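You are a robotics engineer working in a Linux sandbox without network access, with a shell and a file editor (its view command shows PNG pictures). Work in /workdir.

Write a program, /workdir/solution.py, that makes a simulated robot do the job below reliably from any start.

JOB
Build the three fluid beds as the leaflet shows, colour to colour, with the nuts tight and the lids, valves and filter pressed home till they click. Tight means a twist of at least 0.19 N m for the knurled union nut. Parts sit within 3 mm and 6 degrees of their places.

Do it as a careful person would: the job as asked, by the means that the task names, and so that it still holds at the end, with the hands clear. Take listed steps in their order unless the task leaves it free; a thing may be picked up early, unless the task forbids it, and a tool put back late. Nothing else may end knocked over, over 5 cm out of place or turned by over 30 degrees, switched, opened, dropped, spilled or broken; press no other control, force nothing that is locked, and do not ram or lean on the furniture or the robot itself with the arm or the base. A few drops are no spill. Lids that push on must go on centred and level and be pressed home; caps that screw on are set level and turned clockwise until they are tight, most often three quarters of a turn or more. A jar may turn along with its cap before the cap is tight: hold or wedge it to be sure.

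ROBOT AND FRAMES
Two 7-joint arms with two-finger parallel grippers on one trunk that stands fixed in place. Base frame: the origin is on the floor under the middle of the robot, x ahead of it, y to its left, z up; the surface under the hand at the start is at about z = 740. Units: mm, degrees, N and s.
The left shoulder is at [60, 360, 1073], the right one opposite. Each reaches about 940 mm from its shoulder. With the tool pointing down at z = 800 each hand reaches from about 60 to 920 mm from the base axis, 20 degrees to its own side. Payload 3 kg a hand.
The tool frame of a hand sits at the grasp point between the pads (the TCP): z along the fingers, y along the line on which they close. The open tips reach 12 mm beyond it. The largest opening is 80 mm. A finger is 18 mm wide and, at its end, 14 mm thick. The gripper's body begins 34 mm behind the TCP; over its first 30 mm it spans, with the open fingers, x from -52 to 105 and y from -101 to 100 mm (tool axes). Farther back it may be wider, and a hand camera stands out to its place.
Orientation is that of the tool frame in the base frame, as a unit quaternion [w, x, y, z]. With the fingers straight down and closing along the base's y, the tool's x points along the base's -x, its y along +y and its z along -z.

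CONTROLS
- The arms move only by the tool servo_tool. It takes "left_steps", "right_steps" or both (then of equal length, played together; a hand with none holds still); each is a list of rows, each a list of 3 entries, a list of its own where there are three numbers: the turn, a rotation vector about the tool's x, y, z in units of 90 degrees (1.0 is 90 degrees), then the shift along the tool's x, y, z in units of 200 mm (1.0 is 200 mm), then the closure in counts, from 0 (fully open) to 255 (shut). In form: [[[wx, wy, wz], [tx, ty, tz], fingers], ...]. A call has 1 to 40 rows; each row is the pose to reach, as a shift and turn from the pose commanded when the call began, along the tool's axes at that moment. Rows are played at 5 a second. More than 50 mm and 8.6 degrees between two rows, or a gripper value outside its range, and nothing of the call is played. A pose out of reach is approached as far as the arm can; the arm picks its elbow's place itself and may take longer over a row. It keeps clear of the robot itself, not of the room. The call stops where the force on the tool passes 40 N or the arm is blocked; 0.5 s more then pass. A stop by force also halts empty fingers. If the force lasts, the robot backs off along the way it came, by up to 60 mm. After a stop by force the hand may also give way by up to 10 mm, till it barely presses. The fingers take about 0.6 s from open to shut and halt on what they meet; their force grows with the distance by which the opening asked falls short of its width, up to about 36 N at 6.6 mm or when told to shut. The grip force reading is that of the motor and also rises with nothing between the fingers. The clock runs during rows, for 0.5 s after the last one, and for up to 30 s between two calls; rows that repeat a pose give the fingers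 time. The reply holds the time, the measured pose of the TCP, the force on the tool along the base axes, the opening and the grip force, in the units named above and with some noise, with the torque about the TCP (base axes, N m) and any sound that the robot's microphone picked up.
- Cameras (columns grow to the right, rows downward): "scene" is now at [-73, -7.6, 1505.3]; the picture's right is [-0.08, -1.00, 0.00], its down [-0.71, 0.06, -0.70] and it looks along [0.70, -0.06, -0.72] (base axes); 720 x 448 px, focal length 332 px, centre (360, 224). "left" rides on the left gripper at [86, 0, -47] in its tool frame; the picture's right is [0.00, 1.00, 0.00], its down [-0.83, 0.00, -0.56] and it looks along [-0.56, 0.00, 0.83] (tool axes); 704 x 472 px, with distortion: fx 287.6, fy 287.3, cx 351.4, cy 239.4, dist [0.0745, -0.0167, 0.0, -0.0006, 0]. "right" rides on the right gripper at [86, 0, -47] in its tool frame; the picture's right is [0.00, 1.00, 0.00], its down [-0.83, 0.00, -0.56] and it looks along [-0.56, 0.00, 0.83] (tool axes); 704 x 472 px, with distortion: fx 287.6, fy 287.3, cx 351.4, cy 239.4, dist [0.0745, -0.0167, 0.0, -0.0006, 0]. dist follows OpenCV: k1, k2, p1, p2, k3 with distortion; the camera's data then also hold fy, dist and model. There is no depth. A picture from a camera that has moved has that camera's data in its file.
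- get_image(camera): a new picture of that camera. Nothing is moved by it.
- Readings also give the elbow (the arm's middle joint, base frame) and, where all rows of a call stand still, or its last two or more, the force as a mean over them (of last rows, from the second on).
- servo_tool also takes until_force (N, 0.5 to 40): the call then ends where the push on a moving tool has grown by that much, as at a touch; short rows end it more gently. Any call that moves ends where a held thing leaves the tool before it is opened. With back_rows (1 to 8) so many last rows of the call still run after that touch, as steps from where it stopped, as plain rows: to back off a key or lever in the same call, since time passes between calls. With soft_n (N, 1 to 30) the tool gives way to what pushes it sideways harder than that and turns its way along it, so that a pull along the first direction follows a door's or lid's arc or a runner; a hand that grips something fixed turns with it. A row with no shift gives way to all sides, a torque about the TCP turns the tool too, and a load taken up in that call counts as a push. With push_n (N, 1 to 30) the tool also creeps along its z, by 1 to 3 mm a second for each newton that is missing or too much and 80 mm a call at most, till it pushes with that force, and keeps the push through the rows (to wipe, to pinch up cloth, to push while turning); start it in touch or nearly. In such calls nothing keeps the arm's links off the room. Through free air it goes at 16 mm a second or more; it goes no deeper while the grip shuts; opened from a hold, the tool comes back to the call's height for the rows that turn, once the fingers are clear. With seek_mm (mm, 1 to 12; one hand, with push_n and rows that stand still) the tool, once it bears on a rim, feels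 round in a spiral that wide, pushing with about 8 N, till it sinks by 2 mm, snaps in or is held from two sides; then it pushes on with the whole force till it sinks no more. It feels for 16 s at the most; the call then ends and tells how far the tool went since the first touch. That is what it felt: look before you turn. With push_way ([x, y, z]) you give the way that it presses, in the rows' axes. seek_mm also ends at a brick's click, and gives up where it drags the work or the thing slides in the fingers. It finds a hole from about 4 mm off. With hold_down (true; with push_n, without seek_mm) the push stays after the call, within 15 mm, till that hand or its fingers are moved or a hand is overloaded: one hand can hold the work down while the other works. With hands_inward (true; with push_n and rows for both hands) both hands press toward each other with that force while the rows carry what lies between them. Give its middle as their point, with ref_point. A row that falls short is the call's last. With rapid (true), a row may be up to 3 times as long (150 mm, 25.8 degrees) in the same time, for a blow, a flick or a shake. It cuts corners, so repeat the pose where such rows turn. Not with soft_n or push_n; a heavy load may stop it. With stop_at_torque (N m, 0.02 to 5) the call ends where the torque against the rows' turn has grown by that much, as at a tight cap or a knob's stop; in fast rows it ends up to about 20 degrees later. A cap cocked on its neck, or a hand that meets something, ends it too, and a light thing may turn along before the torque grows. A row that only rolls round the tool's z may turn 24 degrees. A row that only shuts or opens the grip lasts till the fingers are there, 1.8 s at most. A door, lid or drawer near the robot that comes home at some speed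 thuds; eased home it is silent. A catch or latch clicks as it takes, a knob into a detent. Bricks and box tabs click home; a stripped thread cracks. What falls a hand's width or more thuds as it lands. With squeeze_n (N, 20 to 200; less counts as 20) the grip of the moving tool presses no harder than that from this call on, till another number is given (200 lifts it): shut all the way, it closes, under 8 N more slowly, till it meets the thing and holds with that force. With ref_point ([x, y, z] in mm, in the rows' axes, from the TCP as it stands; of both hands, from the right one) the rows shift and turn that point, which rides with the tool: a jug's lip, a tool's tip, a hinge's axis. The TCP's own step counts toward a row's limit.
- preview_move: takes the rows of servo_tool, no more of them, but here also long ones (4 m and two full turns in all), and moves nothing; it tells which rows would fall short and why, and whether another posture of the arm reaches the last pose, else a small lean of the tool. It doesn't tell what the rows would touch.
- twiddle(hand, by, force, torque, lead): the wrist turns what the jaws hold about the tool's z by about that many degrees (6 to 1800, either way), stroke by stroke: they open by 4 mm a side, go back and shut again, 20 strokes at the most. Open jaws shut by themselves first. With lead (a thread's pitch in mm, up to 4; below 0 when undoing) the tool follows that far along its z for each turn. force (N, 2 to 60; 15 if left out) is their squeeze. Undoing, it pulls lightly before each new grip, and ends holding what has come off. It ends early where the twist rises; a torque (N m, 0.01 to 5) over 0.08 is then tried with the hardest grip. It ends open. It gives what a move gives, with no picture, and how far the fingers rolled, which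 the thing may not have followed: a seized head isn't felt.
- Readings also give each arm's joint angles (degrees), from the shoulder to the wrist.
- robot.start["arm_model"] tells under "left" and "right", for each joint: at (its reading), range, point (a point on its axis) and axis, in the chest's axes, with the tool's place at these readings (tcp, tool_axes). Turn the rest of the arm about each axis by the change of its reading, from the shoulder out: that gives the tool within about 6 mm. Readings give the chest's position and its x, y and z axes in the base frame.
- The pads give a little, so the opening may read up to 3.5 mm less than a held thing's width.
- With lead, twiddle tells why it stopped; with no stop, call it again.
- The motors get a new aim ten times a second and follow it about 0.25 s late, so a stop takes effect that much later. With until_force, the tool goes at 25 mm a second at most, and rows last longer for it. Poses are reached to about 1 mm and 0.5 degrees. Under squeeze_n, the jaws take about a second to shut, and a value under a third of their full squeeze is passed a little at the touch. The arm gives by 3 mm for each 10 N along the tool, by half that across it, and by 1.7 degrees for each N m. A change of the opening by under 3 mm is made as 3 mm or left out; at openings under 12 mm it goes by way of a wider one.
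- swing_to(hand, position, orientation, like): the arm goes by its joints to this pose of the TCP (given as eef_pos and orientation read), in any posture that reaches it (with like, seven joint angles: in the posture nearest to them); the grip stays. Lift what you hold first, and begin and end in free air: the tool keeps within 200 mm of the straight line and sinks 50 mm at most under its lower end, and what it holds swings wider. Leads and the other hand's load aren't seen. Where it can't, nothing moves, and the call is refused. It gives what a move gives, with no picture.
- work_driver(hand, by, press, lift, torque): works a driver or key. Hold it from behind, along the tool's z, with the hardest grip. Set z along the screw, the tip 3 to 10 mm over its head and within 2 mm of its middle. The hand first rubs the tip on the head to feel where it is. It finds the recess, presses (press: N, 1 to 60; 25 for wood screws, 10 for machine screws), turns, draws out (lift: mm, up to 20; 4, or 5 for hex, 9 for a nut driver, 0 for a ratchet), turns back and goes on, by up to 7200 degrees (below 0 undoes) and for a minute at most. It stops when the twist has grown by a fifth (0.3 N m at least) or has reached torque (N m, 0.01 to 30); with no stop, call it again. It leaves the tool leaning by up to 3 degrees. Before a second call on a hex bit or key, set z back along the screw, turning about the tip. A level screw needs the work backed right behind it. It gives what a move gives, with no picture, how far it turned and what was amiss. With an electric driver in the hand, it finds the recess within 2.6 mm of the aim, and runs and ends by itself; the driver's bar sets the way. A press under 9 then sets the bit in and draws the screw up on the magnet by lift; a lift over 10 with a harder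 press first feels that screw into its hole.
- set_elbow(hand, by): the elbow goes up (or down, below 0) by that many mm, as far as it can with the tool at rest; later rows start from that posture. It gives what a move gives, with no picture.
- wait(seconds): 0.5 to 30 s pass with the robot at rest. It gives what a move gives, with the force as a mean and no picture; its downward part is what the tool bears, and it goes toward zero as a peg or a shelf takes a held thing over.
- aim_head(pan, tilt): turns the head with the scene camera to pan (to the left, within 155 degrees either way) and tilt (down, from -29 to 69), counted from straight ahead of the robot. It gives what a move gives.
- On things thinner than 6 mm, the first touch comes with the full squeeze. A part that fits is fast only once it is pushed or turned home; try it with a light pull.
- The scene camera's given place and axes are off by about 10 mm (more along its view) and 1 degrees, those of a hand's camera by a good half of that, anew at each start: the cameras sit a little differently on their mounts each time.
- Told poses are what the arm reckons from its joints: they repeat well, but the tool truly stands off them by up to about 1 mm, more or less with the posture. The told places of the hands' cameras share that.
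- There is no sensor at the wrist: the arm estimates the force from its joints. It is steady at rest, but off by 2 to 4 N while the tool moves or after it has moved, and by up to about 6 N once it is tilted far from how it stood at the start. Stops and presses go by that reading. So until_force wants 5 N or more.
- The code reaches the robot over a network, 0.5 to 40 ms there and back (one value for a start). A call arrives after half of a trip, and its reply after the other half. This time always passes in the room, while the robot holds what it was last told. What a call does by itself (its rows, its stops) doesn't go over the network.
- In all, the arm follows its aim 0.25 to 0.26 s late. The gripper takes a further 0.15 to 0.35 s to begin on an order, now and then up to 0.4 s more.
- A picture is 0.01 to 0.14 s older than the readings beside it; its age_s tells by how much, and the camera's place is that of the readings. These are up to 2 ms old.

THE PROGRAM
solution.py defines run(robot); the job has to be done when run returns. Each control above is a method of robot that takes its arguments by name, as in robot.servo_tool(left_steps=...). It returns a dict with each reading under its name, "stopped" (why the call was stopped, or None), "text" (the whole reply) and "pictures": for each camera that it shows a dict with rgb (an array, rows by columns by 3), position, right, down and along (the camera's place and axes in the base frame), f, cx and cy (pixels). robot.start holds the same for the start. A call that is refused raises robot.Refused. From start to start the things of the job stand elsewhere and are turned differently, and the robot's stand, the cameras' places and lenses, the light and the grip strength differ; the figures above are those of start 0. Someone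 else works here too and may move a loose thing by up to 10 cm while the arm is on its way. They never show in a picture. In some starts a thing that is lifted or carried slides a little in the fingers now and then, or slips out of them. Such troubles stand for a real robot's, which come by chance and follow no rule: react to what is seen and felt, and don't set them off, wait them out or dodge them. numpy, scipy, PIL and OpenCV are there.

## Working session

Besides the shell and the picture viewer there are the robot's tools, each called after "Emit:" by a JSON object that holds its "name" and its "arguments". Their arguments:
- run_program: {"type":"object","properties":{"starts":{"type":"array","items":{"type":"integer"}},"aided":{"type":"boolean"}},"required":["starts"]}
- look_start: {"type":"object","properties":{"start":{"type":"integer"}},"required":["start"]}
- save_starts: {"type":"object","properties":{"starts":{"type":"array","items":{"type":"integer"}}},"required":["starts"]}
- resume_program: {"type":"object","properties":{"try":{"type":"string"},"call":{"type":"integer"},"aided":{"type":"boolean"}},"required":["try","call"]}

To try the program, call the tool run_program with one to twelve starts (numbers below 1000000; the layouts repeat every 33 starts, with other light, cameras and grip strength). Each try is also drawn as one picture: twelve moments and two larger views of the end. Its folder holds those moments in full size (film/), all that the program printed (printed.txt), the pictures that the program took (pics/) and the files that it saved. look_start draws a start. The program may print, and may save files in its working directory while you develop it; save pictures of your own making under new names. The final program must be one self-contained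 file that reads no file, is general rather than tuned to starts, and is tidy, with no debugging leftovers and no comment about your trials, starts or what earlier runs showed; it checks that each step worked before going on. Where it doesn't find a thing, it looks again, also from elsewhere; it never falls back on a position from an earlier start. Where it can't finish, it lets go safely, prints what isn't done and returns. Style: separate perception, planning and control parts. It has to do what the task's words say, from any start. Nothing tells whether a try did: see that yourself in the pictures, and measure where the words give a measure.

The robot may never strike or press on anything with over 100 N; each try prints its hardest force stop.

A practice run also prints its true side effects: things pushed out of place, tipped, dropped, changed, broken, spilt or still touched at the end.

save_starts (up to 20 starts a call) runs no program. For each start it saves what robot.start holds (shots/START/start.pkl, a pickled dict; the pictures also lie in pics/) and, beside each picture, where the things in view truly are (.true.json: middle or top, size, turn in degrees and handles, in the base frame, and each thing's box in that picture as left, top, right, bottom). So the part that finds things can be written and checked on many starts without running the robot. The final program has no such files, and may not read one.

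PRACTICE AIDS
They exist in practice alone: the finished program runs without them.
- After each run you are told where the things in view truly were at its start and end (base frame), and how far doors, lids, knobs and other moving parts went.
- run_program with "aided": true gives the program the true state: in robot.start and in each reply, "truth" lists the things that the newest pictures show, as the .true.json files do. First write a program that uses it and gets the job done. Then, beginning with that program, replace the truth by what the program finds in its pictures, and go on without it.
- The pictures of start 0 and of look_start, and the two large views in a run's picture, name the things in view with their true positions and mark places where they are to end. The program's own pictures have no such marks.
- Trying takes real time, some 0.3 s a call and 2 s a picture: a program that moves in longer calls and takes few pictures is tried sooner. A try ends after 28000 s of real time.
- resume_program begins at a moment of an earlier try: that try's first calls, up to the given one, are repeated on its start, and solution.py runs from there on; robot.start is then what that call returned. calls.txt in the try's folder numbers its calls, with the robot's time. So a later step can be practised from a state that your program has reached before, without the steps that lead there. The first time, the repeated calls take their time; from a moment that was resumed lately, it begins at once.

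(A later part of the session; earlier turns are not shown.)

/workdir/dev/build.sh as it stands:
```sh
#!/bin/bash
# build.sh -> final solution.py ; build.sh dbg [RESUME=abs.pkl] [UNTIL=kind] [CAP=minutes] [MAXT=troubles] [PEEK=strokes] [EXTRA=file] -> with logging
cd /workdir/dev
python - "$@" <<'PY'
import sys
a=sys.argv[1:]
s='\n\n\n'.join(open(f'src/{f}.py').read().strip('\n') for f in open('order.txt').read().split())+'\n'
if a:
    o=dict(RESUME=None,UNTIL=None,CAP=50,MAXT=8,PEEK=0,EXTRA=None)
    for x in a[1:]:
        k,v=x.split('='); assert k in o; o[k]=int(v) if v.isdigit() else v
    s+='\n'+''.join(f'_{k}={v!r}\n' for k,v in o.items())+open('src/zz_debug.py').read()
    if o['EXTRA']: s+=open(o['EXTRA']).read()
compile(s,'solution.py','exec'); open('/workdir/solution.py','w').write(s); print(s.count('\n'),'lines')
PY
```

```bash
cd /workdir; grep -n "\.follow(\|\.touch(\|\.feel(\|\.press\|_play(\|except Trouble" dev/src/[a-y]*.py | cut -c1-200; sed -n 80,112p runs/038_start110/calls.txt | tr '\n' ';'
```

```text
dev/src/h_arm.py:38:    def _play(self, rows, **options):
dev/src/h_arm.py:62:            stopped = self._play(rows[:count], **options)
dev/src/h_arm.py:70:        stopped = self.follow(waypoints, **options)
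dev/src/h_arm.py:90:        self.follow([(goal, self.aim_rotation)], pace=pace, rest=1, until_force=force)
dev/src/h_arm.py:99:        return not self.follow([(self.aim + by * UP, self.aim_rotation)], pace=10.0, until_force=32)
dev/src/h_arm.py:107:            if missing < 0 or self.position[2] < lowest or self.follow([(self.aim + step, self.aim_rotation)], 2.0, 1):
dev/src/h_arm.py:114:            self.follow([(at_height(self.aim, self.position[2]), self.aim_rotation)], pace=5.0)
dev/src/h_arm.py:120:            self._play([(*pose, min(opening, 80.0)) for pose in [here] + (list(then) or [here])])
dev/src/h_arm.py:123:        self._play([(self.aim, self.aim_rotation, 0.0)] * 2, squeeze_n=squeeze)
dev/src/h_arm.py:131:        stopped = self._play([(*pose, self.opening) for pose in arc], stop_at_torque=limit)
dev/src/i_job.py:44:        arm.follow([(high, arm.aim_rotation)], pace=25.0)
dev/src/i_job.py:45:        arm.follow([(free, arm.aim_rotation)])
dev/src/i_job.py:53:            arm.follow([(home, TOOL_DOWN)])
dev/src/i_job.py:77:        except Trouble as trouble:
dev/src/i_job.py:117:        self.arm.follow([next((pose for pose in poses if self.arm.reach.allows(*pose, 14)), poses[-1])], rest=2)
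dev/src/i_job.py:227:            self.arm.follow([(self.arm.aim, self.arm.aim_rotation)], rest=4)
dev/src/i_job.py:297:            arm.follow([(arm.aim + way, rotation)], pace=5.0, until_force=12)
dev/src/i_job.py:351:                arm.press(SNAP_FORCE, position[2] - 4)
dev/src/i_job.py:411:        arm.press(SNAP_FORCE if part.kind in SNAP_KINDS else 7, end - 3)
dev/src/i_job.py:468:            arm.follow([(high, rotation)], pace=20.0)
dev/src/i_job.py:501:            except Trouble as trouble:
dev/src/i_job.py:537:    except Trouble as trouble:
80 113.1 s get_image;81 114.6 s servo_tool;82 116.1 s servo_tool;83 117.2 s servo_tool;84 118.2 s servo_tool;85 120.1 s servo_tool;86 121.5 s servo_tool;87 121.5 s get_image;88 123.9 s servo_tool;89 124.0 s get_image;90 126.8 s servo_tool;91 128.6 s servo_tool;92 128.6 s get_image;93 129.9 s servo_tool;94 132.5 s servo_tool;95 133.6 s servo_tool;96 135.1 s servo_tool;97 136.8 s servo_tool;98 141.8 s servo_tool;99 142.7 s servo_tool;100 142.7 s get_image;101 144.2 s servo_tool;102 145.3 s servo_tool;103 146.9 s servo_tool;104 148.2 s servo_tool;105 149.1 s servo_tool;106 151.1 s servo_tool;107 152.4 s servo_tool;108 152.4 s get_image;109 155.2 s servo_tool;110 155.2 s get_image;111 157.4 s servo_tool;112 159.1 s servo_tool;
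```

```bash
cd /workdir; dev/build.sh; cmp solution.py dev/bak/final_run038.py && echo same-as-038
```

```text
2493 lines
same-as-038
```

Emit:
{"name": "run_program", "arguments": {"starts": [132,134,135,136,137,138,140]}}

```text
start 132: the program ran to its end; ended at 2255 s after 1307 calls; force stops 0; side effects: none; picture: runs/040_start132/film.png
truly, at the start (base frame, mm): porous disc middle [746.0, 100.0, 745.0], turned 138.0 degrees; sealing ring middle [517.0, 212.0, 744.0], turned 179.0 degrees; powder tube middle [726.0, -350.0, 771.0], turned -117.0 degrees; porous disc middle [675.0, 189.0, 745.0], turned -154.0 degrees; sealing ring middle [795.0, 178.0, 744.0], turned 143.0 degrees; powder tube middle [732.0, -222.0, 771.0], turned 163.0 degrees; porous disc middle [772.0, 403.0, 745.0], turned 10.0 degrees; sealing ring middle [544.0, 58.0, 744.0], turned -47.0 degrees; powder tube middle [837.0, -392.0, 771.0], turned 141.0 degrees; knurled union nut middle [585.0, -277.0, 749.0], turned 64.0 degrees; dust lid middle [500.0, -21.0, 747.0], turned 178.0 degrees; needle valve middle [654.0, 137.0, 748.0], turned 101.0 degrees; knurled union nut middle [540.0, -404.0, 749.0], turned -170.0 degrees; dust lid middle [798.0, 257.0, 747.0], turned 78.0 degrees; needle valve middle [536.0, 57.0, 752.0], turned 5.0 degrees; knurled union nut middle [650.0, -439.0, 749.0], turned 91.0 degrees
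truly, at the end (base frame, mm): powder tube middle [676.0, 80.0, 820.0], turned -132.0 degrees; powder tube middle [677.0, -15.0, 820.0], turned 133.0 degrees; powder tube middle [677.0, -110.0, 820.0], turned 126.0 degrees; knurled union nut middle [677.0, 80.0, 792.0], turned 81.0 degrees; dust lid middle [676.0, 80.0, 847.0], turned 118.0 degrees; needle valve middle [613.0, 80.0, 777.0], turned -57.0 degrees; knurled union nut middle [677.0, -15.0, 792.0], turned -137.0 degrees; dust lid middle [677.0, -15.0, 847.0], turned 109.0 degrees; needle valve middle [613.0, -15.0, 777.0], turned -173.0 degrees; knurled union nut middle [677.0, -110.0, 792.0], turned 125.0 degrees; dust lid middle [677.0, -110.0, 847.0], turned 150.0 degrees; needle valve middle [613.0, -110.0, 777.0], turned -150.0 degrees; air filter middle [643.0, -173.0, 787.0], turned -130.0 degrees
The three fluid beds are built.

start 134: the program ran to its end; ended at 2383 s after 1359 calls; force stops 0; side effects: none; picture: runs/040_start134/film.png
truly, at the start (base frame, mm): porous disc middle [842.0, 372.0, 745.0], turned -105.0 degrees; sealing ring middle [392.0, 308.0, 744.0], turned 91.0 degrees; powder tube middle [483.0, -350.0, 771.0], turned -178.0 degrees; porous disc middle [415.0, 181.0, 745.0], turned -66.0 degrees; sealing ring middle [657.0, 266.0, 744.0], turned 11.0 degrees; powder tube middle [876.0, -246.0, 771.0], turned 124.0 degrees; porous disc middle [652.0, 359.0, 745.0], turned -64.0 degrees; sealing ring middle [744.0, 315.0, 744.0], turned 41.0 degrees; powder tube middle [420.0, -10.0, 771.0], turned -147.0 degrees; knurled union nut middle [659.0, -164.0, 749.0], turned -5.0 degrees; dust lid middle [770.0, 149.0, 747.0], turned -72.0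 degrees; needle valve middle [742.0, 269.0, 748.0], turned -99.0 degrees; knurled union nut middle [626.0, -262.0, 749.0], turned -139.0 degrees; dust lid middle [815.0, 250.0, 747.0], turned -88.0 degrees; needle valve middle [731.0, -190.0, 748.0], turned -85.0 degrees; knurled union nut middle [751.0, -263.0, 749.0], turned -172.0 degrees
truly, at the end (base frame, mm): powder tube middle [627.0, 180.0, 820.0], turned 167.0 degrees; powder tube middle [627.0, 85.0, 820.0], turned 6.0 degrees; powder tube middle [627.0, -9.0, 820.0], turned 152.0 degrees; knurled union nut middle [627.0, 180.0, 792.0], turned -5.0 degrees; dust lid middle [627.0, 180.0, 847.0], turned -41.0 degrees; needle valve middle [563.0, 180.0, 777.0], turned -55.0 degrees; knurled union nut middle [627.0, 85.0, 792.0], turned -124.0 degrees; dust lid middle [627.0, 85.0, 847.0], turned -103.0 degrees; needle valve middle [563.0, 85.0, 777.0], turned 169.0 degrees; knurled union nut middle [627.0, -10.0, 792.0], turned -156.0 degrees; dust lid middle [627.0, -9.0, 847.0], turned -125.0 degrees; needle valve middle [563.0, -10.0, 777.0], turned -149.0 degrees; air filter middle [593.0, -73.0, 787.0], turned -169.0 degrees
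Trying again: the valve can't be taken as planned.
Trying again: the fingers missed the valve.
Trying again: the right arm was stopped: stopped in row 21 (right hand): the held thing left the tool; the commanded pose is now the measured one.
The three fluid beds are built.

start 135: the program ran to its end; ended at 3394 s after 2333 calls; force stops 0; side effects: none; picture: runs/040_start135/film.png
truly, at the start (base frame, mm): porous disc middle [501.0, 86.0, 745.0], turned -43.0 degrees; sealing ring middle [816.0, 162.0, 744.0], turned -78.0 degrees; powder tube middle [643.0, -273.0, 771.0], turned -3.0 degrees; porous disc middle [673.0, 226.0, 745.0], turned -167.0 degrees; sealing ring middle [704.0, 124.0, 744.0], turned 79.0 degrees; powder tube middle [389.0, -112.0, 771.0], turned -161.0 degrees; porous disc middle [623.0, 332.0, 745.0], turned -62.0 degrees; sealing ring middle [519.0, -51.0, 744.0], turned 0.0 degrees; powder tube middle [508.0, -161.0, 771.0], turned 42.0 degrees; knurled union nut middle [691.0, -445.0, 749.0], turned 134.0 degrees; dust lid middle [592.0, 197.0, 747.0], turned 139.0 degrees; needle valve middle [680.0, 27.0, 748.0], turned -48.0 degrees; knurled union nut middle [535.0, -247.0, 749.0], turned 177.0 degrees; dust lid middle [753.0, 51.0, 747.0], turned -34.0 degrees; needle valve middle [869.0, -337.0, 748.0], turned -145.0 degrees; knurled union nut middle [769.0, -341.0, 749.0], turned 157.0 degrees
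truly, at the end (base frame, mm): 
Trying again: the right arm was stopped: stopped in row 22 (right hand): the held thing left the tool; the commanded pose is now the measured one.
Trying again: the left arm was stopped: stopped in row 6 (left hand): the held thing left the tool; the commanded pose is now the measured one.
Trying again: the green lid doesn't go into its seat.
Trying again: the green lid doesn't go into its seat.
Trying again: the green lid doesn't go into its seat.
Trying again: the green lid doesn't go into its seat.
Trying again: the green lid doesn't go into its seat.
Trying again: the green lid doesn't go into its seat.
Trying again: the green lid doesn't go into its seat.
Trying again: the green lid doesn't go into its seat.
Trying again: the green lid doesn't go into its seat.
Trying again: the green lid doesn't go into its seat.
Stopped: the green lid doesn't go into its seat. Not done: fit green lid (1), fit orange lid (1), fit valve (3), fit filter (1).

start 136: the program ran to its end; ended at 2256 s after 1363 calls; force stops 0; side effects: none; picture: runs/040_start136/film.png
truly, at the start (base frame, mm): porous disc middle [715.0, 256.0, 745.0], turned 150.0 degrees; sealing ring middle [506.0, 445.0, 744.0], turned -47.0 degrees; powder tube middle [827.0, -118.0, 771.0], turned -77.0 degrees; porous disc middle [520.0, 223.0, 745.0], turned 162.0 degrees; sealing ring middle [490.0, 84.0, 744.0], turned -36.0 degrees; powder tube middle [426.0, -122.0, 771.0], turned -139.0 degrees; porous disc middle [874.0, 452.0, 745.0], turned 168.0 degrees; sealing ring middle [604.0, 251.0, 744.0], turned 29.0 degrees; powder tube middle [762.0, -232.0, 771.0], turned -7.0 degrees; knurled union nut middle [498.0, -28.0, 749.0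], turned 106.0 degrees; dust lid middle [712.0, 149.0, 747.0], turned -126.0 degrees; needle valve middle [699.0, 374.0, 748.0], turned 84.0 degrees; knurled union nut middle [469.0, -325.0, 749.0], turned 134.0 degrees; dust lid middle [897.0, 323.0, 747.0], turned -46.0 degrees; needle valve middle [513.0, -215.0, 748.0], turned 135.0 degrees; knurled union nut middle [549.0, -142.0, 749.0], turned 74.0 degrees
truly, at the end (base frame, mm): powder tube middle [627.0, 180.0, 820.0], turned -168.0 degrees; powder tube middle [626.0, 86.0, 820.0], turned 160.0 degrees; powder tube middle [627.0, -9.0, 820.0], turned -37.0 degrees; knurled union nut middle [627.0, 180.0, 792.0], turned 123.0 degrees; dust lid middle [627.0, 180.0, 847.0], turned -142.0 degrees; needle valve middle [564.0, 180.0, 777.0], turned -174.0 degrees; knurled union nut middle [627.0, -10.0, 792.0], turned 152.0 degrees; dust lid middle [626.0, 86.0, 847.0], turned -75.0 degrees; needle valve middle [563.0, -10.0, 777.0], turned 177.0 degrees; knurled union nut middle [627.0, 85.0, 792.0], turned 73.0 degrees; dust lid middle [627.0, -9.0, 847.0], turned -6.0 degrees; needle valve middle [563.0, 85.0, 777.0], turned -137.0 degrees; air filter middle [593.0, -73.0, 787.0], turned -152.0 degrees
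Trying again: the left arm was stopped: stopped in row 14 (left hand): the held thing left the tool; the commanded pose is now the measured one.
Trying again: the nut is no longer where it was.
Trying again: the fingers missed the nut.
The three fluid beds are built.

start 137: the program ran to its end; ended at 2271 s after 1320 calls; force stops 0; side effects: none; picture: runs/040_start137/film.png
truly, at the start (base frame, mm): porous disc middle [572.0, 285.0, 745.0], turned 100.0 degrees; sealing ring middle [859.0, 247.0, 744.0], turned -178.0 degrees; powder tube middle [733.0, -404.0, 771.0], turned 121.0 degrees; porous disc middle [773.0, 216.0, 745.0], turned 80.0 degrees; sealing ring middle [755.0, 315.0, 744.0], turned 129.0 degrees; powder tube middle [684.0, -211.0, 771.0], turned -40.0 degrees; porous disc middle [543.0, 399.0, 745.0], turned 95.0 degrees; sealing ring middle [417.0, 32.0, 744.0], turned -163.0 degrees; powder tube middle [894.0, -430.0, 771.0], turned -98.0 degrees; knurled union nut middle [438.0, -366.0, 749.0], turned 34.0 degrees; dust lid middle [695.0, 57.0, 747.0], turned -41.0 degrees; needle valve middle [455.0, -84.0, 748.0], turned -156.0 degrees; knurled union nut middle [371.0, -147.0, 749.0], turned -97.0 degrees; dust lid middle [675.0, 150.0, 747.0], turned 102.0 degrees; needle valve middle [675.0, 214.0, 748.0], turned -88.0 degrees; knurled union nut middle [474.0, -211.0, 749.0], turned 83.0 degrees
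truly, at the end (base frame, mm): powder tube middle [627.0, 81.0, 820.0], turned 106.0 degrees; powder tube middle [626.0, -15.0, 820.0], turned -70.0 degrees; powder tube middle [627.0, -110.0, 820.0], turned -173.0 degrees; knurled union nut middle [627.0, -110.0, 792.0], turned 64.0 degrees; dust lid middle [627.0, 81.0, 847.0], turned -56.0 degrees; needle valve middle [563.0, -15.0, 777.0], turned -169.0 degrees; knurled union nut middle [627.0, 80.0, 792.0], turned -109.0 degrees; dust lid middle [626.0, -15.0, 847.0], turned -169.0 degrees; needle valve middle [563.0, 80.0, 777.0], turned -168.0 degrees; knurled union nut middle [627.0, -15.0, 792.0], turned 86.0 degrees; dust lid middle [627.0, -110.0, 847.0], turned -36.0 degrees; needle valve middle [563.0, -110.0, 777.0], turned -149.0 degrees; air filter middle [593.0, -173.0, 787.0], turned 65.0 degrees
Trying again: the valve can't be taken as planned.
Trying again: the fingers missed the valve.
Trying again: the filter can't be taken as planned.
The three fluid beds are built.

start 138: the program ran to its end; ended at 2014 s after 1230 calls; force stops 0; side effects: none; picture: runs/040_start138/film.png
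truly, at the start (base frame, mm): porous disc middle [515.0, 97.0, 745.0], turned -138.0 degrees; sealing ring middle [411.0, 113.0, 744.0], turned -13.0 degrees; powder tube middle [761.0, -228.0, 771.0], turned -17.0 degrees; porous disc middle [641.0, 466.0, 745.0], turned -92.0 degrees; sealing ring middle [840.0, 324.0, 744.0], turned 10.0 degrees; powder tube middle [559.0, -237.0, 771.0], turned -170.0 degrees; porous disc middle [477.0, 345.0, 745.0], turned 178.0 degrees; sealing ring middle [723.0, 246.0, 744.0], turned -3.0 degrees; powder tube middle [469.0, -101.0, 771.0], turned 1.0 degrees; knurled union nut middle [468.0, -375.0, 749.0], turned 138.0 degrees; dust lid middle [695.0, 150.0, 747.0], turned 42.0 degrees; needle valve middle [365.0, 46.0, 748.0], turned -152.0 degrees; knurled union nut middle [448.0, -16.0, 749.0], turned 47.0 degrees; dust lid middle [602.0, 309.0, 747.0], turned -67.0 degrees; needle valve middle [680.0, -146.0, 748.0], turned 175.0 degrees; knurled union nut middle [764.0, -398.0, 749.0], turned -138.0 degrees
truly, at the end (base frame, mm): powder tube middle [626.0, 130.0, 820.0], turned -47.0 degrees; powder tube middle [627.0, 35.0, 820.0], turned 160.0 degrees; powder tube middle [626.0, -60.0, 820.0], turned -44.0 degrees; knurled union nut middle [627.0, 35.0, 792.0], turned 171.0 degrees; dust lid middle [626.0, 130.0, 847.0], turned 57.0 degrees; needle valve middle [563.0, 130.0, 777.0], turned -99.0 degrees; knurled union nut middle [627.0, 130.0, 792.0], turned 33.0 degrees; dust lid middle [627.0, 35.0, 847.0], turned -36.0 degrees; needle valve middle [563.0, 35.0, 777.0], turned -168.0 degrees; knurled union nut middle [627.0, -60.0, 792.0], turned -107.0 degrees; dust lid middle [626.0, -60.0, 847.0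], turned -44.0 degrees; needle valve middle [563.0, -60.0, 777.0], turned -165.0 degrees; air filter middle [593.0, -123.0, 787.0], turned -110.0 degrees
The three fluid beds are built.

start 140: the program ran to its end; ended at 2493 s after 1413 calls; force stops 0; side effects: none; picture: runs/040_start140/film.png
truly, at the start (base frame, mm): porous disc middle [550.0, 242.0, 745.0], turned 63.0 degrees; sealing ring middle [669.0, 304.0, 744.0], turned 169.0 degrees; powder tube middle [488.0, -42.0, 771.0], turned 64.0 degrees; porous disc middle [743.0, 434.0, 745.0], turned -74.0 degrees; sealing ring middle [612.0, 394.0, 744.0], turned 86.0 degrees; powder tube middle [602.0, -437.0, 771.0], turned -30.0 degrees; porous disc middle [718.0, 83.0, 745.0], turned -164.0 degrees; sealing ring middle [641.0, 212.0, 744.0], turned 127.0 degrees; powder tube middle [409.0, -365.0, 771.0], turned -97.0 degrees; knurled union nut middle [380.0, -198.0, 749.0], turned 35.0 degrees; dust lid middle [792.0, 94.0, 747.0], turned -160.0 degrees; needle valve middle [691.0, 17.0, 748.0], turned -14.0 degrees; knurled union nut middle [733.0, -352.0, 749.0], turned -62.0 degrees; dust lid middle [842.0, 296.0, 747.0], turned 38.0 degrees; needle valve middle [719.0, 204.0, 748.0], turned -77.0 degrees; knurled union nut middle [664.0, -262.0, 749.0], turned 84.0 degrees
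truly, at the end (base frame, mm): powder tube middle [626.0, 80.0, 820.0], turned 4.0 degrees; powder tube middle [626.0, -15.0, 820.0], turned -43.0 degrees; powder tube middle [627.0, -110.0, 820.0], turned -170.0 degrees; knurled union nut middle [627.0, 80.0, 792.0], turned 65.0 degrees; dust lid middle [626.0, 80.0, 847.0], turned -144.0 degrees; needle valve middle [563.0, -15.0, 777.0], turned -165.0 degrees; knurled union nut middle [627.0, -110.0, 792.0], turned -29.0 degrees; dust lid middle [626.0, -15.0, 847.0], turned 68.0 degrees; needle valve middle [563.0, 80.0, 777.0], turned 156.0 degrees; knurled union nut middle [627.0, -15.0, 792.0], turned 101.0 degrees; dust lid middle [627.0, -110.0, 847.0], turned 87.0 degrees; needle valve middle [563.0, -110.0, 777.0], turned -179.0 degrees; air filter middle [593.0, -173.0, 787.0], turned 14.0 degrees
Trying again: the ring is no longer where it was.
Trying again: the valve has slid in the fingers.
Trying again: the filter can't be taken as planned.
Trying again: the right arm was stopped: stopped in row 7 (right hand): the held thing left the tool; the commanded pose is now the measured one.
Trying again: the filter can't be taken as planned.
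The three fluid beds are built.
```

View /workdir/runs/040_start135/film.png

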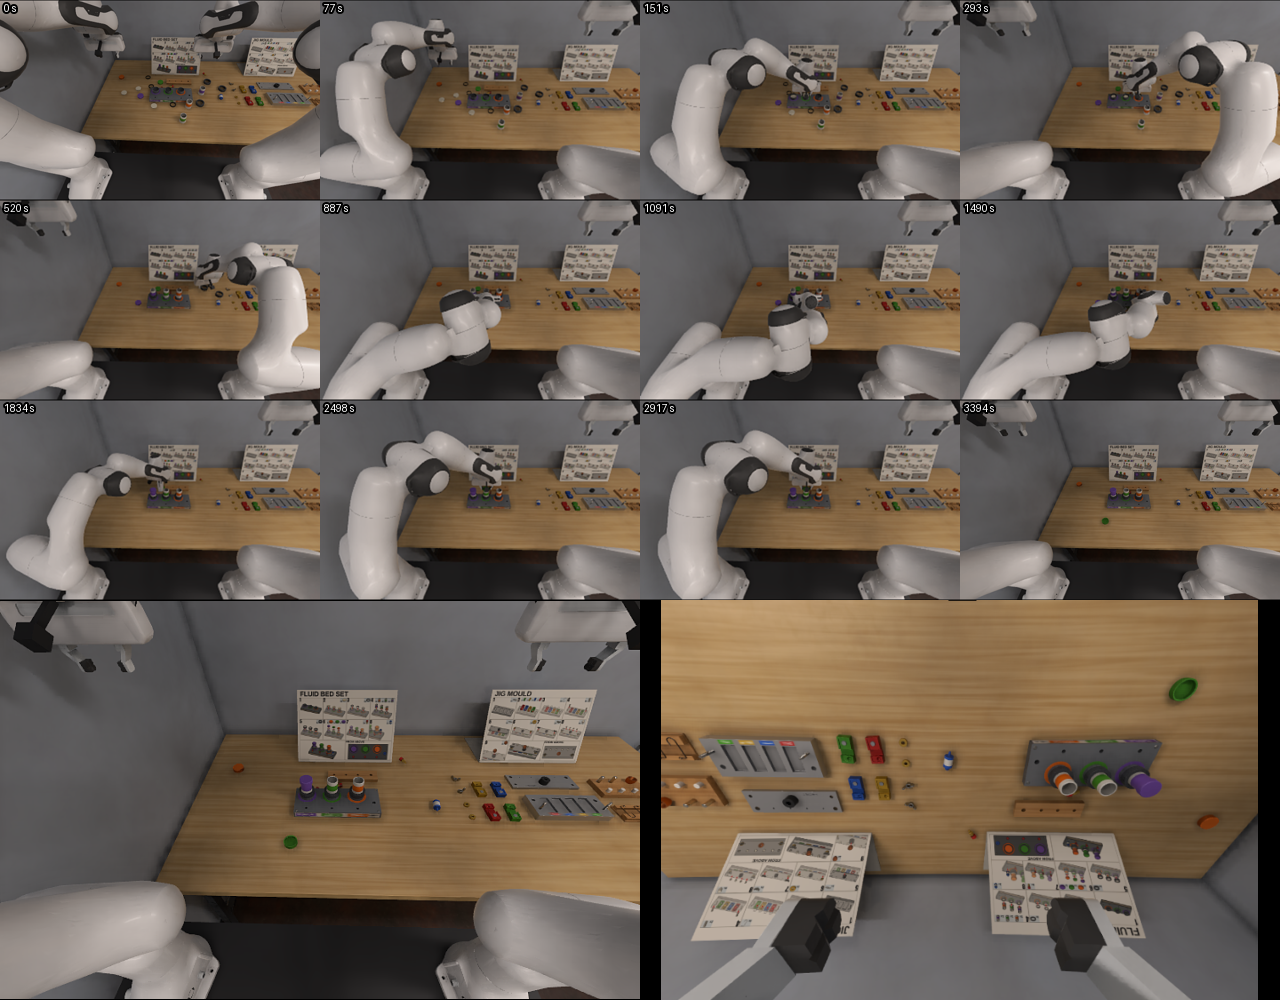

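```bash
cd /workdir; ls runs/040_start135/pics/*.png | xargs -n1 basename | sort -n | tr '\n' ' '; sed -n 1,545p dev/src/i_job.py
```

```text
000_left.png 000_right.png 000_scene.png 011_scene.png 017_right.png 019_right.png 021_right.png 024_right.png 026_right.png 028_right.png 031_right.png 033_right.png 035_right.png 038_right.png 040_right.png 042_right.png 053_left.png 056_left.png 058_left.png 060_left.png 063_left.png 065_left.png 068_left.png 070_left.png 072_left.png 075_left.png 077_left.png 079_left.png 082_left.png 085_left.png 094_left.png 109_left.png 111_left.png 115_left.png 123_left.png 133_left.png 135_left.png 138_left.png 148_left.png 158_left.png 160_left.png 164_left.png 167_left.png 178_left.png 186_left.png 189_left.png 192_left.png 200_left.png 209_left.png 219_right.png 222_right.png 229_right.png 239_right.png 242_right.png 245_right.png 254_right.png 256_right.png 258_right.png 261_right.png 264_right.png 270_right.png 279_right.png 281_right.png 284_right.png 290_right.png 298_right.png 300_right.png 303_right.png 313_right.png 322_right.png 324_right.png 327_right.png 334_right.png 341_right.png 343_right.png 346_right.png 355_right.png 364_right.png 367_right.png 370_right.png 379_right.png 387_right.png 533_right.png 929_left.png 1064_left.png 1066_left.png 1069_left.png 1076_left.png 1094_left.png 1096_left.png 1099_left.png 1111_left.png 1113_left.png 1115_left.png 1117_left.png 1119_left.png 1121_left.png 1124_left.png 1127_left.png 1140_left.png 1143_left.png 1151_left.png 1255_left.png 1258_left.png 1265_left.png 1373_left.png 1376_left.png 1387_left.png 1487_left.png 1490_left.png 1497_left.png 1591_left.png 1594_left.png 1605_left.png 1707_left.png 1710_left.png 1717_left.png 1827_left.png 1830_left.png 1837_left.png 1941_left.png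 1944_left.png 1951_left.png 2065_left.png 2068_left.png 2075_left.png 2182_left.png 2185_left.png 2192_left.png 2298_left.png 2301_left.png 2308_left.png # ======================================================================================
# The job
# ======================================================================================

# Views of the manifold for a camera's calibration: yaw, lean, distance.
CALIBRATION_VIEWS = [(0, -20, 260), (35, -15, 200), (0, 15, 210), (-45, -15, 190), (-95, 0, 230), (-135, 0, 230)]
# Where each camera looks to cover its half of the table, in the manifold's frame.
SURVEY_SPOTS = {"left": [(-170, 60), (30, 60), (170, 60), (170, 310), (10, 310), (-170, 310)],
                "right": [(-170, -160), (30, -160), (170, -160), (170, -400), (10, -400), (-170, -400)]}
# Views of one place from three sides: yaw, lean.
ROUND_VIEWS = [(0, -20), (-70, 12), (35, 12)]
SNAP_KINDS, SNAP_FORCE = ("lid", "valve", "filter"), 32.0
# Pressing doesn't right these parts when they lean in their seats: they are taken out and fitted anew.
TALL_KINDS = ("tube", "valve", "filter")
# The opening at which the fingertips bear on a part's top.
TAMP_OPENING = {"disc": 10, "ring": 10, "tube": 22, "nut": 45, "lid": 10, "valve": 0, "filter": 0}
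# The torque that ends a stroke on a nut, and over how many strokes its noisy reading is averaged.
TORQUE_LIMIT, TIGHT_STROKES = 0.5, 8
ATTEMPTS, TOUCHES = 12, 24


def is_tight(running, seated):
    """Whether the torque of the strokes on a nut that is down stands clearly above that of its free run."""
    idle = np.clip(np.median(running or [0]), 0.1, 0.3)
    return len(seated) >= TIGHT_STROKES and np.mean(seated[-TIGHT_STROKES:]) > idle + 0.55 * (TORQUE_LIMIT - idle)


class Job:
    def __init__(self, robot):
        self.robot = robot
        self.arms = {side: Arm(robot, side) for side in ("left", "right")}
        self.arm = None
        self.held = None
        self.bench = self.planner = None
        self.tight = []

    # ---------------------------------------------------------------- getting about

    @staticmethod
    def draw_back(arm, roll=0.0):
        """Takes a hand up and away from the work, and puts its elbow back in place."""
        high = at_height(arm.aim, max(arm.aim[2], CLEAR_HEIGHT))
        free = np.clip(high, [460, -380, 0], [600, 380, READY_HEIGHT])
        arm.follow([(high, arm.aim_rotation)], pace=25.0)
        arm.follow([(free, arm.aim_rotation)])
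        arm.take_posture(free, tool_rotation(arm.reach.yaw(free, roll)))

    def park(self, arm):
        self.draw_back(arm)
        home = np.array([400.0, 390.0 * arm.reach.sign, PARKED_HEIGHT])
        arm.take_posture(home, TOOL_DOWN)
        if np.linalg.norm(arm.position - home) > 20:
            arm.follow([(home, TOOL_DOWN)])

    def use(self, side):
        if self.arm and self.arm.side != side:
            self.park(self.arm)
        self.arm = self.arms[side]
        if self.arm.position[2] > READY_HEIGHT + 100 or self.arm.reach.has_drifted(self.arm.joints):
            self.draw_back(self.arm)
        return self.arm

    def go(self, position, rotation):
        """Takes the hand to a pose, if need be by way of a better posture."""
        arm = self.arm

        def route():
            return self.planner.route(arm.side, arm.joints, arm.pose, (position, rotation), arm.width, self.held)

        try:
            if not (waypoints := route()):
                self.draw_back(arm, arm.reach.roll(position, tool_yaw(rotation)))
                waypoints = route()
            if not waypoints:
                raise Trouble(f"there is no free way for the {arm.side} hand")
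            arm.travel(waypoints, pace=40.0, rest=1)
        except Trouble as trouble:
            self.check_hold()
            if "left the tool" not in str(trouble):
                self.planner.shun(arm.side, position, rotation)
                self.draw_back(arm)
            raise

    def look_down(self, side, target, distance=190.0, yaw=0.0, lean=-20.0):
        self.use(side)
        self.go(*self.planner.overlook(side, target, distance, yaw, lean))
        self.arm.jaws(80)
        return self.arm.look()

    # ---------------------------------------------------------------- finding things

    def survey(self):
        for arm in self.arms.values():
            self.park(arm)
        rough = self.find_manifold()
        frames, views = {}, []
        for side in ("right", "left"):
            frames[side], close_views = self.calibrate_hand(self.use(side), rough)
            views += close_views
            for x, y in SURVEY_SPOTS[side]:
                views.append(self.look_from_high(frames[side].to_base([x, y, -PLATE_HEIGHT]), 300, 0, -20))
        seats = plan_seats(collar_colours(close_views, frames["left"]))
        self.bench = Bench(frames, seats, views)
        self.planner = Planner(self.bench, {side: arm.reach for side, arm in self.arms.items()})
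        self.find_missing()

    def find_manifold(self):
        for pan, tilt in ((0, 47), (-20, 42), (20, 52)):
            self.robot.aim_head(pan=pan, tilt=tilt)
            frame = spot_manifold(View(self.robot.get_image(camera="scene")["pictures"]["scene"]))
            if frame:
                return frame
        raise Trouble("the manifold is not to be seen")

    def look_from_high(self, target, distance, yaw, lean):
        poses = [view_pose(target, distance, yaw, lean + more) for more in range(0, 55, 5)]
        self.arm.follow([next((pose for pose in poses if self.arm.reach.allows(*pose, 14)), poses[-1])], rest=2)
        return self.arm.look()

    def calibrate_hand(self, arm, frame):
        views, holes = [], []
        for spin in (0, -15, 15):
            for yaw, lean, distance in CALIBRATION_VIEWS:
                view = self.look_from_high(frame.to_base([-35, -20, 0]), distance,
                                           frame.yaw + arm.reach.sign * (yaw + spin), lean)
                pixels = find_holes(view, frame, *((30, 2) if views else (60, 8)))
                if pixels is not None:
                    frame = frame if views else frame_from_holes(view, pixels, frame.origin[2])
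                    views, holes = views + [view], holes + [pixels]
            if len(views) >= 4:
                fitted, mount, quality = calibrate(views, holes, frame)
                if quality > 0.65:
                    arm.mount = mount
                    return fitted, views
                views, holes = [], []
        raise Trouble(f"the {arm.side} camera can't make out the manifold")

    def find_missing(self):
        """Looks for parts that aren't accounted for: where they were lost, then all over the table."""
        bench = self.bench
        for part in bench.lost[::-1]:
            self.find_in_seats(part)
            if part.name in bench.missing() and (views := self.look_round(part.centre)):
                bench.search(views, self.arm.side, propped=True)
        for (shift, yaw), side in product(((-40, -50), (20, -140)), sorted(self.arms, key=self.arm.side.__ne__)):
            self.comb(side, [bench.frames[side].to_base([x + shift, y, 0]) for x, y in SURVEY_SPOTS[side]], yaw)
        bench.lost.clear()
        if bench.missing():
            raise Trouble("can't find: " + ", ".join(f"{colour} {kind}".strip() for kind, colour in bench.missing()))

    def glance(self, side, place, yaw, lean):
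        """A list with one view of a place on the table, which is empty if the hand doesn't get there."""
        with suppress(Trouble):
            return [self.look_down(side, at_height(place, TABLE_Z), 260, yaw * self.arms[side].reach.sign, lean)]
        return []

    def look_round(self, place):
        """Views of a place from several sides, by the hand in use unless it lies far over on the other's side."""
        side = self.arm.side if abs(place[1]) < 200 else "left" if place[1] > 0 else "right"
        return [view for yaw, lean in ROUND_VIEWS for view in self.glance(side, place, yaw, lean)]

    def comb(self, side, places, yaw):
        """Looks at one place after the other for as long as a part is missing."""
        bench, views = self.bench, []
        for place in places:
            if bench.missing():
                views += self.glance(side, place, yaw, -10)
                if len(views) > 1:
                    bench.search(views[-4:], side)
        if views:
            bench.search(views, side, propped=True)

    def find_in_seats(self, part):
        """Takes a lost part as fitted if it has fallen into a seat of its own."""
        bench = self.bench
        for seat in bench.open_seats():
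            place = bench.frames[self.arm.side].to_base(seat.centre)
            if seat.name == part.name and seat.name in bench.missing() and flat_distance(place, part.centre) < 70:
                with suppress(Trouble):
                    self.check(seat)

    # ---------------------------------------------------------------- picking and putting down

    def take(self, part, plan):
        """Picks a part up. `plan(sides)` gives the grasp, anew after each closer look."""
        grasp = plan(self.arms)
        arm, lean = self.use(grasp.side), 5 if part.kind == "tube" else -20
        views = [self.look_down(arm.side, part.centre, 190, tool_yaw(grasp.rotation), lean)]
        self.bench.clutter.carve(views)
        for closer in (True, False):
            before = replace(part)
            self.bench.measure(part, views, arm.side)
            moved, better = part.centre - before.centre, plan([arm.side], grasp.rotation)
            if not better and (np.linalg.norm(moved) > 2 or angle_between(part.axis, before.axis) > 5):
                raise Trouble(f"the {part} can't be taken as planned")
            grasp = better or replace(grasp, position=grasp.position + moved)
            arm.jaws(grasp.opening)
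            if closer or not np.allclose(grasp.rotation, arm.rotation, atol=0.1):
                self.go(at_height(grasp.position, max(part.top + 32, grasp.position[2] + 45)), grasp.rotation)
            if closer:
                views.append(arm.look())
        self.grip(part, grasp)

    def grip(self, part, grasp):
        arm = self.arm
        arm.settle(at_height(grasp.position, arm.position[2]), grasp.rotation, (0.7, 0.7, 2))
        if not arm.descend(grasp.position[2]):
            arm.shift(30 * UP)
            self.planner.shun(arm.side, grasp.position, grasp.rotation)
            raise Trouble(f"the fingers met something beside the {part}")
        arm.relax()
        arm.settle(at_height(grasp.position, max(arm.position[2] - 0.5, grasp.position[2])), grasp.rotation, 0.5)
        arm.shut(200 if part.kind in SNAP_KINDS else 24)
        held, width = centred(part.held_by(*arm.pose)), arm.width
        if width < max(grasp.width / 2, 3) or not arm.lift(30):
            self.bench.lose(part)
            self.let_go(part.top, grasp.opening)
            raise Trouble(f"the fingers missed the {part}")
        self.bench.loose.remove(part)
        self.held, arm.clicked = held, False
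        if abs(width - grasp.width + 1) > 4.5:
            raise Trouble(f"the {part} is not held as planned")

    def check_hold(self):
        """Notes the place at which a part has left the fingers, if it has."""
        if self.held:
            self.arm.follow([(self.arm.aim, self.arm.aim_rotation)], rest=4)
            if not self.arm.holding:
                self.bench.lose(self.held.carried(*self.arm.pose))
                self.held = None

    def look_at_held(self):
        """Brings the held part's pose in the fingers up to date; gives the view."""
        self.arm.shift(0 * UP, rest=1)
        if not self.arm.holding:
            raise Trouble(f"the {self.held} is not in the fingers")
        view = self.arm.look()
        self.held, slid = find_held(view, self.held, self.arm.pose)
        if slid:
            raise Trouble(f"the {self.held} has slid in the fingers")
        return view

    def put_down(self):
        arm, limit = self.arm, SLANT_LIMIT[self.held.kind]
        elevation = min(resting_elevations(self.held.carried(*arm.pose)),
                        key=lambda elevation: max(lean_for(self.held, elevation)[1], limit))
        spot, yaw = self.planner.resting_place(self.held, elevation, arm.side)
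        position, rotation = resting_pose(self.held, spot, yaw, elevation)
        self.go(position + (SLIDE_ROOM + 5) * UP, rotation)
        arm.descend(position[2] + 0.3, pace=3.0)
        arm.relax()
        self.bench.loose.append(self.held.carried(*arm.pose).resting_on(spot[2]))
        self.let_go(self.bench.loose[-1].top)

    def let_go(self, top, opening=0.0):
        arm = self.arm
        arm.jaws(opening or arm.width + 10)
        self.held = None
        arm.shift(max(top + 22 - arm.position[2], 15) * UP, pace=12.0)

    def is_free(self, part):
        return not self.planner.is_burdened(part) and self.planner.moving_grasp(part, self.arms)

    def move(self, part):
        self.take(part, partial(self.planner.moving_grasp, part))
        self.put_down()

    def set_aside(self, part):
        """Moves a part to where it is easy to take, or else a part that is in its way."""
        tangle = []
        while part and part not in tangle:
            if not self.is_free(part) and (views := self.look_round(part.centre)):
                self.bench.clutter.carve(views)
                self.bench.measure(part, views, self.arm.side)
            if self.is_free(part):
                return self.move(part)
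            tangle.append(part)
            part = self.planner.blocker(part)
        return self.untangle(tangle)

    def untangle(self, parts):
        """Draws one of these parts out from under the others, or else pushes one along."""
        for part in parts:
            if self.planner.moving_grasp(part, self.arms):
                return self.move(part)
        for part in parts[::-1]:
            if shove := self.planner.shove(part):
                return self.push(part, *shove)
        raise Trouble(f"no hand can get at the {parts[0]}")

    def push(self, part, side, position, rotation, way):
        arm = self.use(side)
        arm.jaws(FORK_OPENING)
        self.go(position + 30 * UP, rotation)
        arm.settle(position + 30 * UP, rotation, (0.7, 0.7, 2))
        if arm.descend(position[2], pace=3.0):
            arm.follow([(arm.aim + way, rotation)], pace=5.0, until_force=12)
        else:
            self.planner.shun(side, position, rotation)
        part.centre = part.centre + at_height(arm.position - position, 0)
        self.bench.lose(part)
        arm.shift(40 * UP - 2 * unit(way), pace=12.0)
        raise Trouble(f"the {part} had to be pushed along")

    def fetch(self, seat):
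        """Gets a part for this seat into a hand, held so that it can be fitted."""
        for _ in range(6):
            part = self.planner.next_for(seat)
            if (part.name == seat.name and not self.planner.is_burdened(part)
                    and self.planner.fitting_grasp(part, seat, self.arms)):
                return self.take(part, partial(self.planner.fitting_grasp, part, seat))
            self.set_aside(part)
        raise Trouble(f"the {seat} can't be got hold of in the right way")

    # ---------------------------------------------------------------- fitting

    def line_up(self, seat):
        """Holds the part over its seat and measures both; gives the tool's last pose and the part's depth then."""
        arm, bench = self.arm, self.bench
        frame, mouth = bench.frames[arm.side], at_height(seat.centre, HEIGHTS[seat.kind][1])
        yaw = self.planner.fitting_yaw(self.held, seat, arm.side)
        if yaw is not None:
            self.go(*holding_pose(self.held, frame.to_base(mouth) + (SLIDE_ROOM + 1) * UP, yaw))
            view, screens = self.look_at_held(), [self.held.carried(*arm.pose)]
            bench.check_tubes(view, arm.side, screens)
            frame = refit_frame(view, frame, bench.fitted, screens, frame.to_base(seat.centre))
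        if seat is not bench.open_seats()[0]:
            raise Trouble(f"the {bench.open_seats()[0]} has left its seat")
        if yaw is None or lean_for(self.held, 90)[1] > 2 or self.planner.fitting_yaw(self.held, seat, arm.side) is None:
            raise Trouble(f"the {seat} sits badly in the fingers")
        position, rotation = fitting_pose(self.held, seat, frame, yaw)
        return position, rotation, holding_pose(self.held, frame.to_base(mouth), yaw)[0][2] - position[2]

    def insert(self, seat):
        """Lowers the held part into its seat; where it meets the rim instead, it is lifted and tried close by."""
        arm = self.arm
        position, rotation, depth = self.line_up(seat)
        above, misses = position + (depth + 3) * UP, []
        entered = position[2] + (depth - 1.3 if seat.kind in STATIONS else min(depth / 2, 6))
        arm.clicked = False
        while arm.position[2] > position[2] + min(depth / 2, 6) and not arm.clicked:
            if len(misses) == TOUCHES:
                raise Trouble(f"the {seat} doesn't go into its seat")
            if misses:
                above[2] = max(above[2], arm.position[2] + 2)
                arm.shift((above[2] - arm.aim[2]) * UP, pace=8.0)
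            arm.settle(above + likeliest_offset(misses, tool_yaw(rotation)), rotation)
            arm.lower(position[2] - (0 if seat.kind in RELEASE_HEIGHT else 3), pace=4.0 if depth > 20 else 2.0)
            misses.append(arm.position - position)
            if seat.kind in SNAP_KINDS and arm.position[2] < entered:
                arm.press(SNAP_FORCE, position[2] - 4)
                entered = arm.position[2] - 1.3
        arm.relax()
        self.let_go(max(self.held.carried(*arm.pose).top, above[2] - 15))

    def fit(self, seat):
        self.fetch(seat)
        self.insert(seat)
        self.check(seat)

    def inspect(self, body):
        """Looks at a fitted part, in doubt from several sides; gives it as seen and how far too high it stands."""
        bench, side, sightings = self.bench, self.arm.side, []
        frame, others = bench.frames[side], [other for other in bench.fitted if other is not body]
        place = frame.to_base(body.centre)
        for yaw in (-25, 25, 0):
            lean = 0 if body.kind in ("disc", "ring") else 18
            view = self.look_down(side, place, 150, yaw * self.arm.reach.sign, lean)
            manifold = Manifold(refit_frame(view, frame, bench.fitted, [], place), others)
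            if seen := find_seated(view, body, manifold):
                sightings.append((manifold.frame.from_base(seen.centre), seen.axis))
                centre, axis = np.median(sightings, 0)
                if angle_between(unit(axis), UP) < 4 and abs(centre[2] - body.centre[2]) < 2:
                    break
        if not sightings:
            bench.unfit(body)
            raise Trouble(f"the {body} is not in its seat")
        return replace(body, centre=frame.to_base(centre), axis=unit(axis)), centre[2] - body.centre[2]

    def check(self, seat):
        """Counts a seat as filled once its part sits right and, if it is a push fit, has been pressed home."""
        body = replace(seat, centre=seat.centre + NUT_TRAVEL * UP * (seat.kind == "nut"))
        self.bench.fitted.append(body)
        home, felt_home = self.bench.frames[self.arm.side].origin[2] + body.top, False
        for remaining in range(4, -1, -1):
            seen, rise = self.inspect(body)
            if abs(rise) < 2.8 and seen.tilt < 6 and (felt_home or self.arm.clicked or body.kind not in SNAP_KINDS):
                return
            if body.kind in TALL_KINDS and seen.tilt >= 6:
                break
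            rise = self.tamp(seen, home)
            if abs(rise) < 2 and (felt_home or not remaining):
                return
            felt_home = abs(rise) < 2
            if rise < -2:
                break
        self.bench.unfit(body)
        if rise > -2:
            self.bench.loose.append(seen)
        raise Trouble(f"the {body} doesn't sit right")

    def tamp(self, part, home):
        """Presses on a part with the fingertips; tells how far above the height `home` they then feel its top."""
        arm, opening = self.arm, TAMP_OPENING[part.kind]
        position, rotation = self.planner.tamping_pose(part, opening, arm.side)
        arm.jaws(opening)
        self.go(position + 15 * UP, rotation)
        arm.settle(position + 15 * UP, rotation)
        arm.clicked, end = False, position[2] + home - part.top
        arm.lower(end - 4, pace=1.5)
        arm.press(SNAP_FORCE if part.kind in SNAP_KINDS else 7, end - 3)
        felt = arm.position[2] - end
        arm.shift(35 * UP, pace=12.0)
        arm.jaws(60)
        return felt

    def tighten(self, nut):
        """Runs a nut down by counted strokes, goes on till it is felt to be tight, and looks whether it is down."""
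        for _ in range(6):
            plan = self.planner.nut_strokes(nut)
            if plan.first - plan.last > 8:
                break
            self.set_aside(self.planner.nut_blocker(nut))
        self.use(plan.side)
        running, seated, home = [], [], HEIGHTS["nut"][0]
        last_rise = nut.centre[2] - home
        while not is_tight(running, seated) and len(seated) < 50 and len(running) < 200:
            self.work_nut(nut, plan, running, seated)
        nut.centre = at_height(nut.centre, home)
        rise = self.inspect(nut)[1]
        if not is_tight(running, seated) or (rise > 0.6 and not last_rise - 0.5 < rise < 2.5):
            nut.centre = nut.centre + max(rise, 0) * UP
            raise Trouble("a nut is not yet down and tight")
        self.tight.append(nut)

    def work_nut(self, nut, plan, running, seated):
        """One spell of strokes, which ends before the nearly straight wrist has wound itself up."""
        arm, yaw = self.arm, plan.middle
        position, rotation = plan.pose(yaw)
        high = at_height(position, CLEAR_HEIGHT)
        arm.jaws(68)
        if np.linalg.norm(high - arm.position) > 10:
            self.go(high, tool_rotation(yaw, 25))
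            arm.take_posture(high, rotation)
        arm.travel([(position + 60 * UP, rotation)], pace=25.0)
        try:
            if not arm.descend(position[2]):
                raise Trouble("the hand met something beside a nut")
            drift, roll = np.zeros(3), arm.joints[4]
            for _ in range(40):
                slack = nut.centre[2] - HEIGHTS["nut"][0]
                stroke = plan.next(0 if TORQUE_LIMIT in running[-2:] else 360 * slack / NUT_PITCH)
                first, last = stroke.first, stroke.last
                arm.jaws(66, then=stroke.arc(yaw, first, drift))
                error = stroke.pose(first)[0] - arm.position
                if np.linalg.norm(error) > 2:
                    arm.shift(0.7 * error)
                drift += error if np.linalg.norm(error) > 2 else 0.3 * error
                arm.shut(stroke.squeeze)
                arc = stroke.arc(first, last, drift, sink=0.5 + NUT_PITCH * (first - last) / 360)
                (running if slack > 0.01 else seated).append(arm.twist(arc, plan.axis_point, TORQUE_LIMIT))
                yaw = first + wrap(tool_yaw(arm.rotation) - first)
                nut.centre = nut.centre - min(NUT_PITCH * (first - yaw) / 360, slack) * UP
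                if is_tight(running, seated) or abs(arm.joints[4] - roll) > 28:
                    break
        finally:
            arm.jaws(68, then=plan.arc(yaw, plan.middle))
            arm.follow([(high, rotation)], pace=20.0)
        arm.take_posture(high, rotation)

    def make_room(self):
        for _ in self.bench.seats:
            part = self.planner.hemmed_in()
            if part:
                self.set_aside(part)

    # ---------------------------------------------------------------- the whole

    def empty_hand(self):
        self.check_hold()
        if self.held:
            self.put_down()

    def next_step(self):
        """Does the first of the leaflet's steps that is still to do, if there is one."""
        seats, nuts = self.bench.open_seats(), self.slack_nuts()
        if nuts and all(seat.kind in SNAP_KINDS for seat in seats):
            self.tighten(nuts[0])
        elif seats:
            if seats[0].kind == "tube" and all(body.kind != "tube" for body in self.bench.fitted):
                self.make_room()
            self.fit(seats[0])

    def persist(self):
        """Gets a step further; after a mishap it empties the hand, finds what was lost and tries again."""
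        for remaining in range(ATTEMPTS - 1, -1, -1):
            try:
                self.empty_hand()
                self.find_missing()
                return self.next_step()
            except Trouble as trouble:
                if not remaining:
                    raise
                print(f"Trying again: {trouble}.")

    def build(self):
        self.survey()
        for _ in range(2 * len(self.bench.seats)):
            self.persist()
            if not self.left_to_do():
                return
        raise Trouble("steps keep coming undone")

    def slack_nuts(self):
        return [body for body in self.bench.fitted if body.kind == "nut" and body not in self.tight]

    def left_to_do(self):
        if self.bench is None:
            return "everything"
        counts = Counter([f"fit {seat}" for seat in self.bench.open_seats()] + ["tighten nut"] * len(self.slack_nuts()))
        return ", ".join(f"{step} ({count})" for step, count in counts.items())

    def withdraw(self):
        """Puts down whatever is held and takes the hand away."""
        if self.arm:
            with suppress(Trouble):
                self.empty_hand()
            with suppress(Trouble):
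                self.park(self.arm)


def run(robot):
    job = Job(robot)
    try:
        job.build()
        print("The three fluid beds are built.")
    except Trouble as trouble:
        print(f"Stopped: {trouble}. Not done: {job.left_to_do()}.")
    job.withdraw()
```

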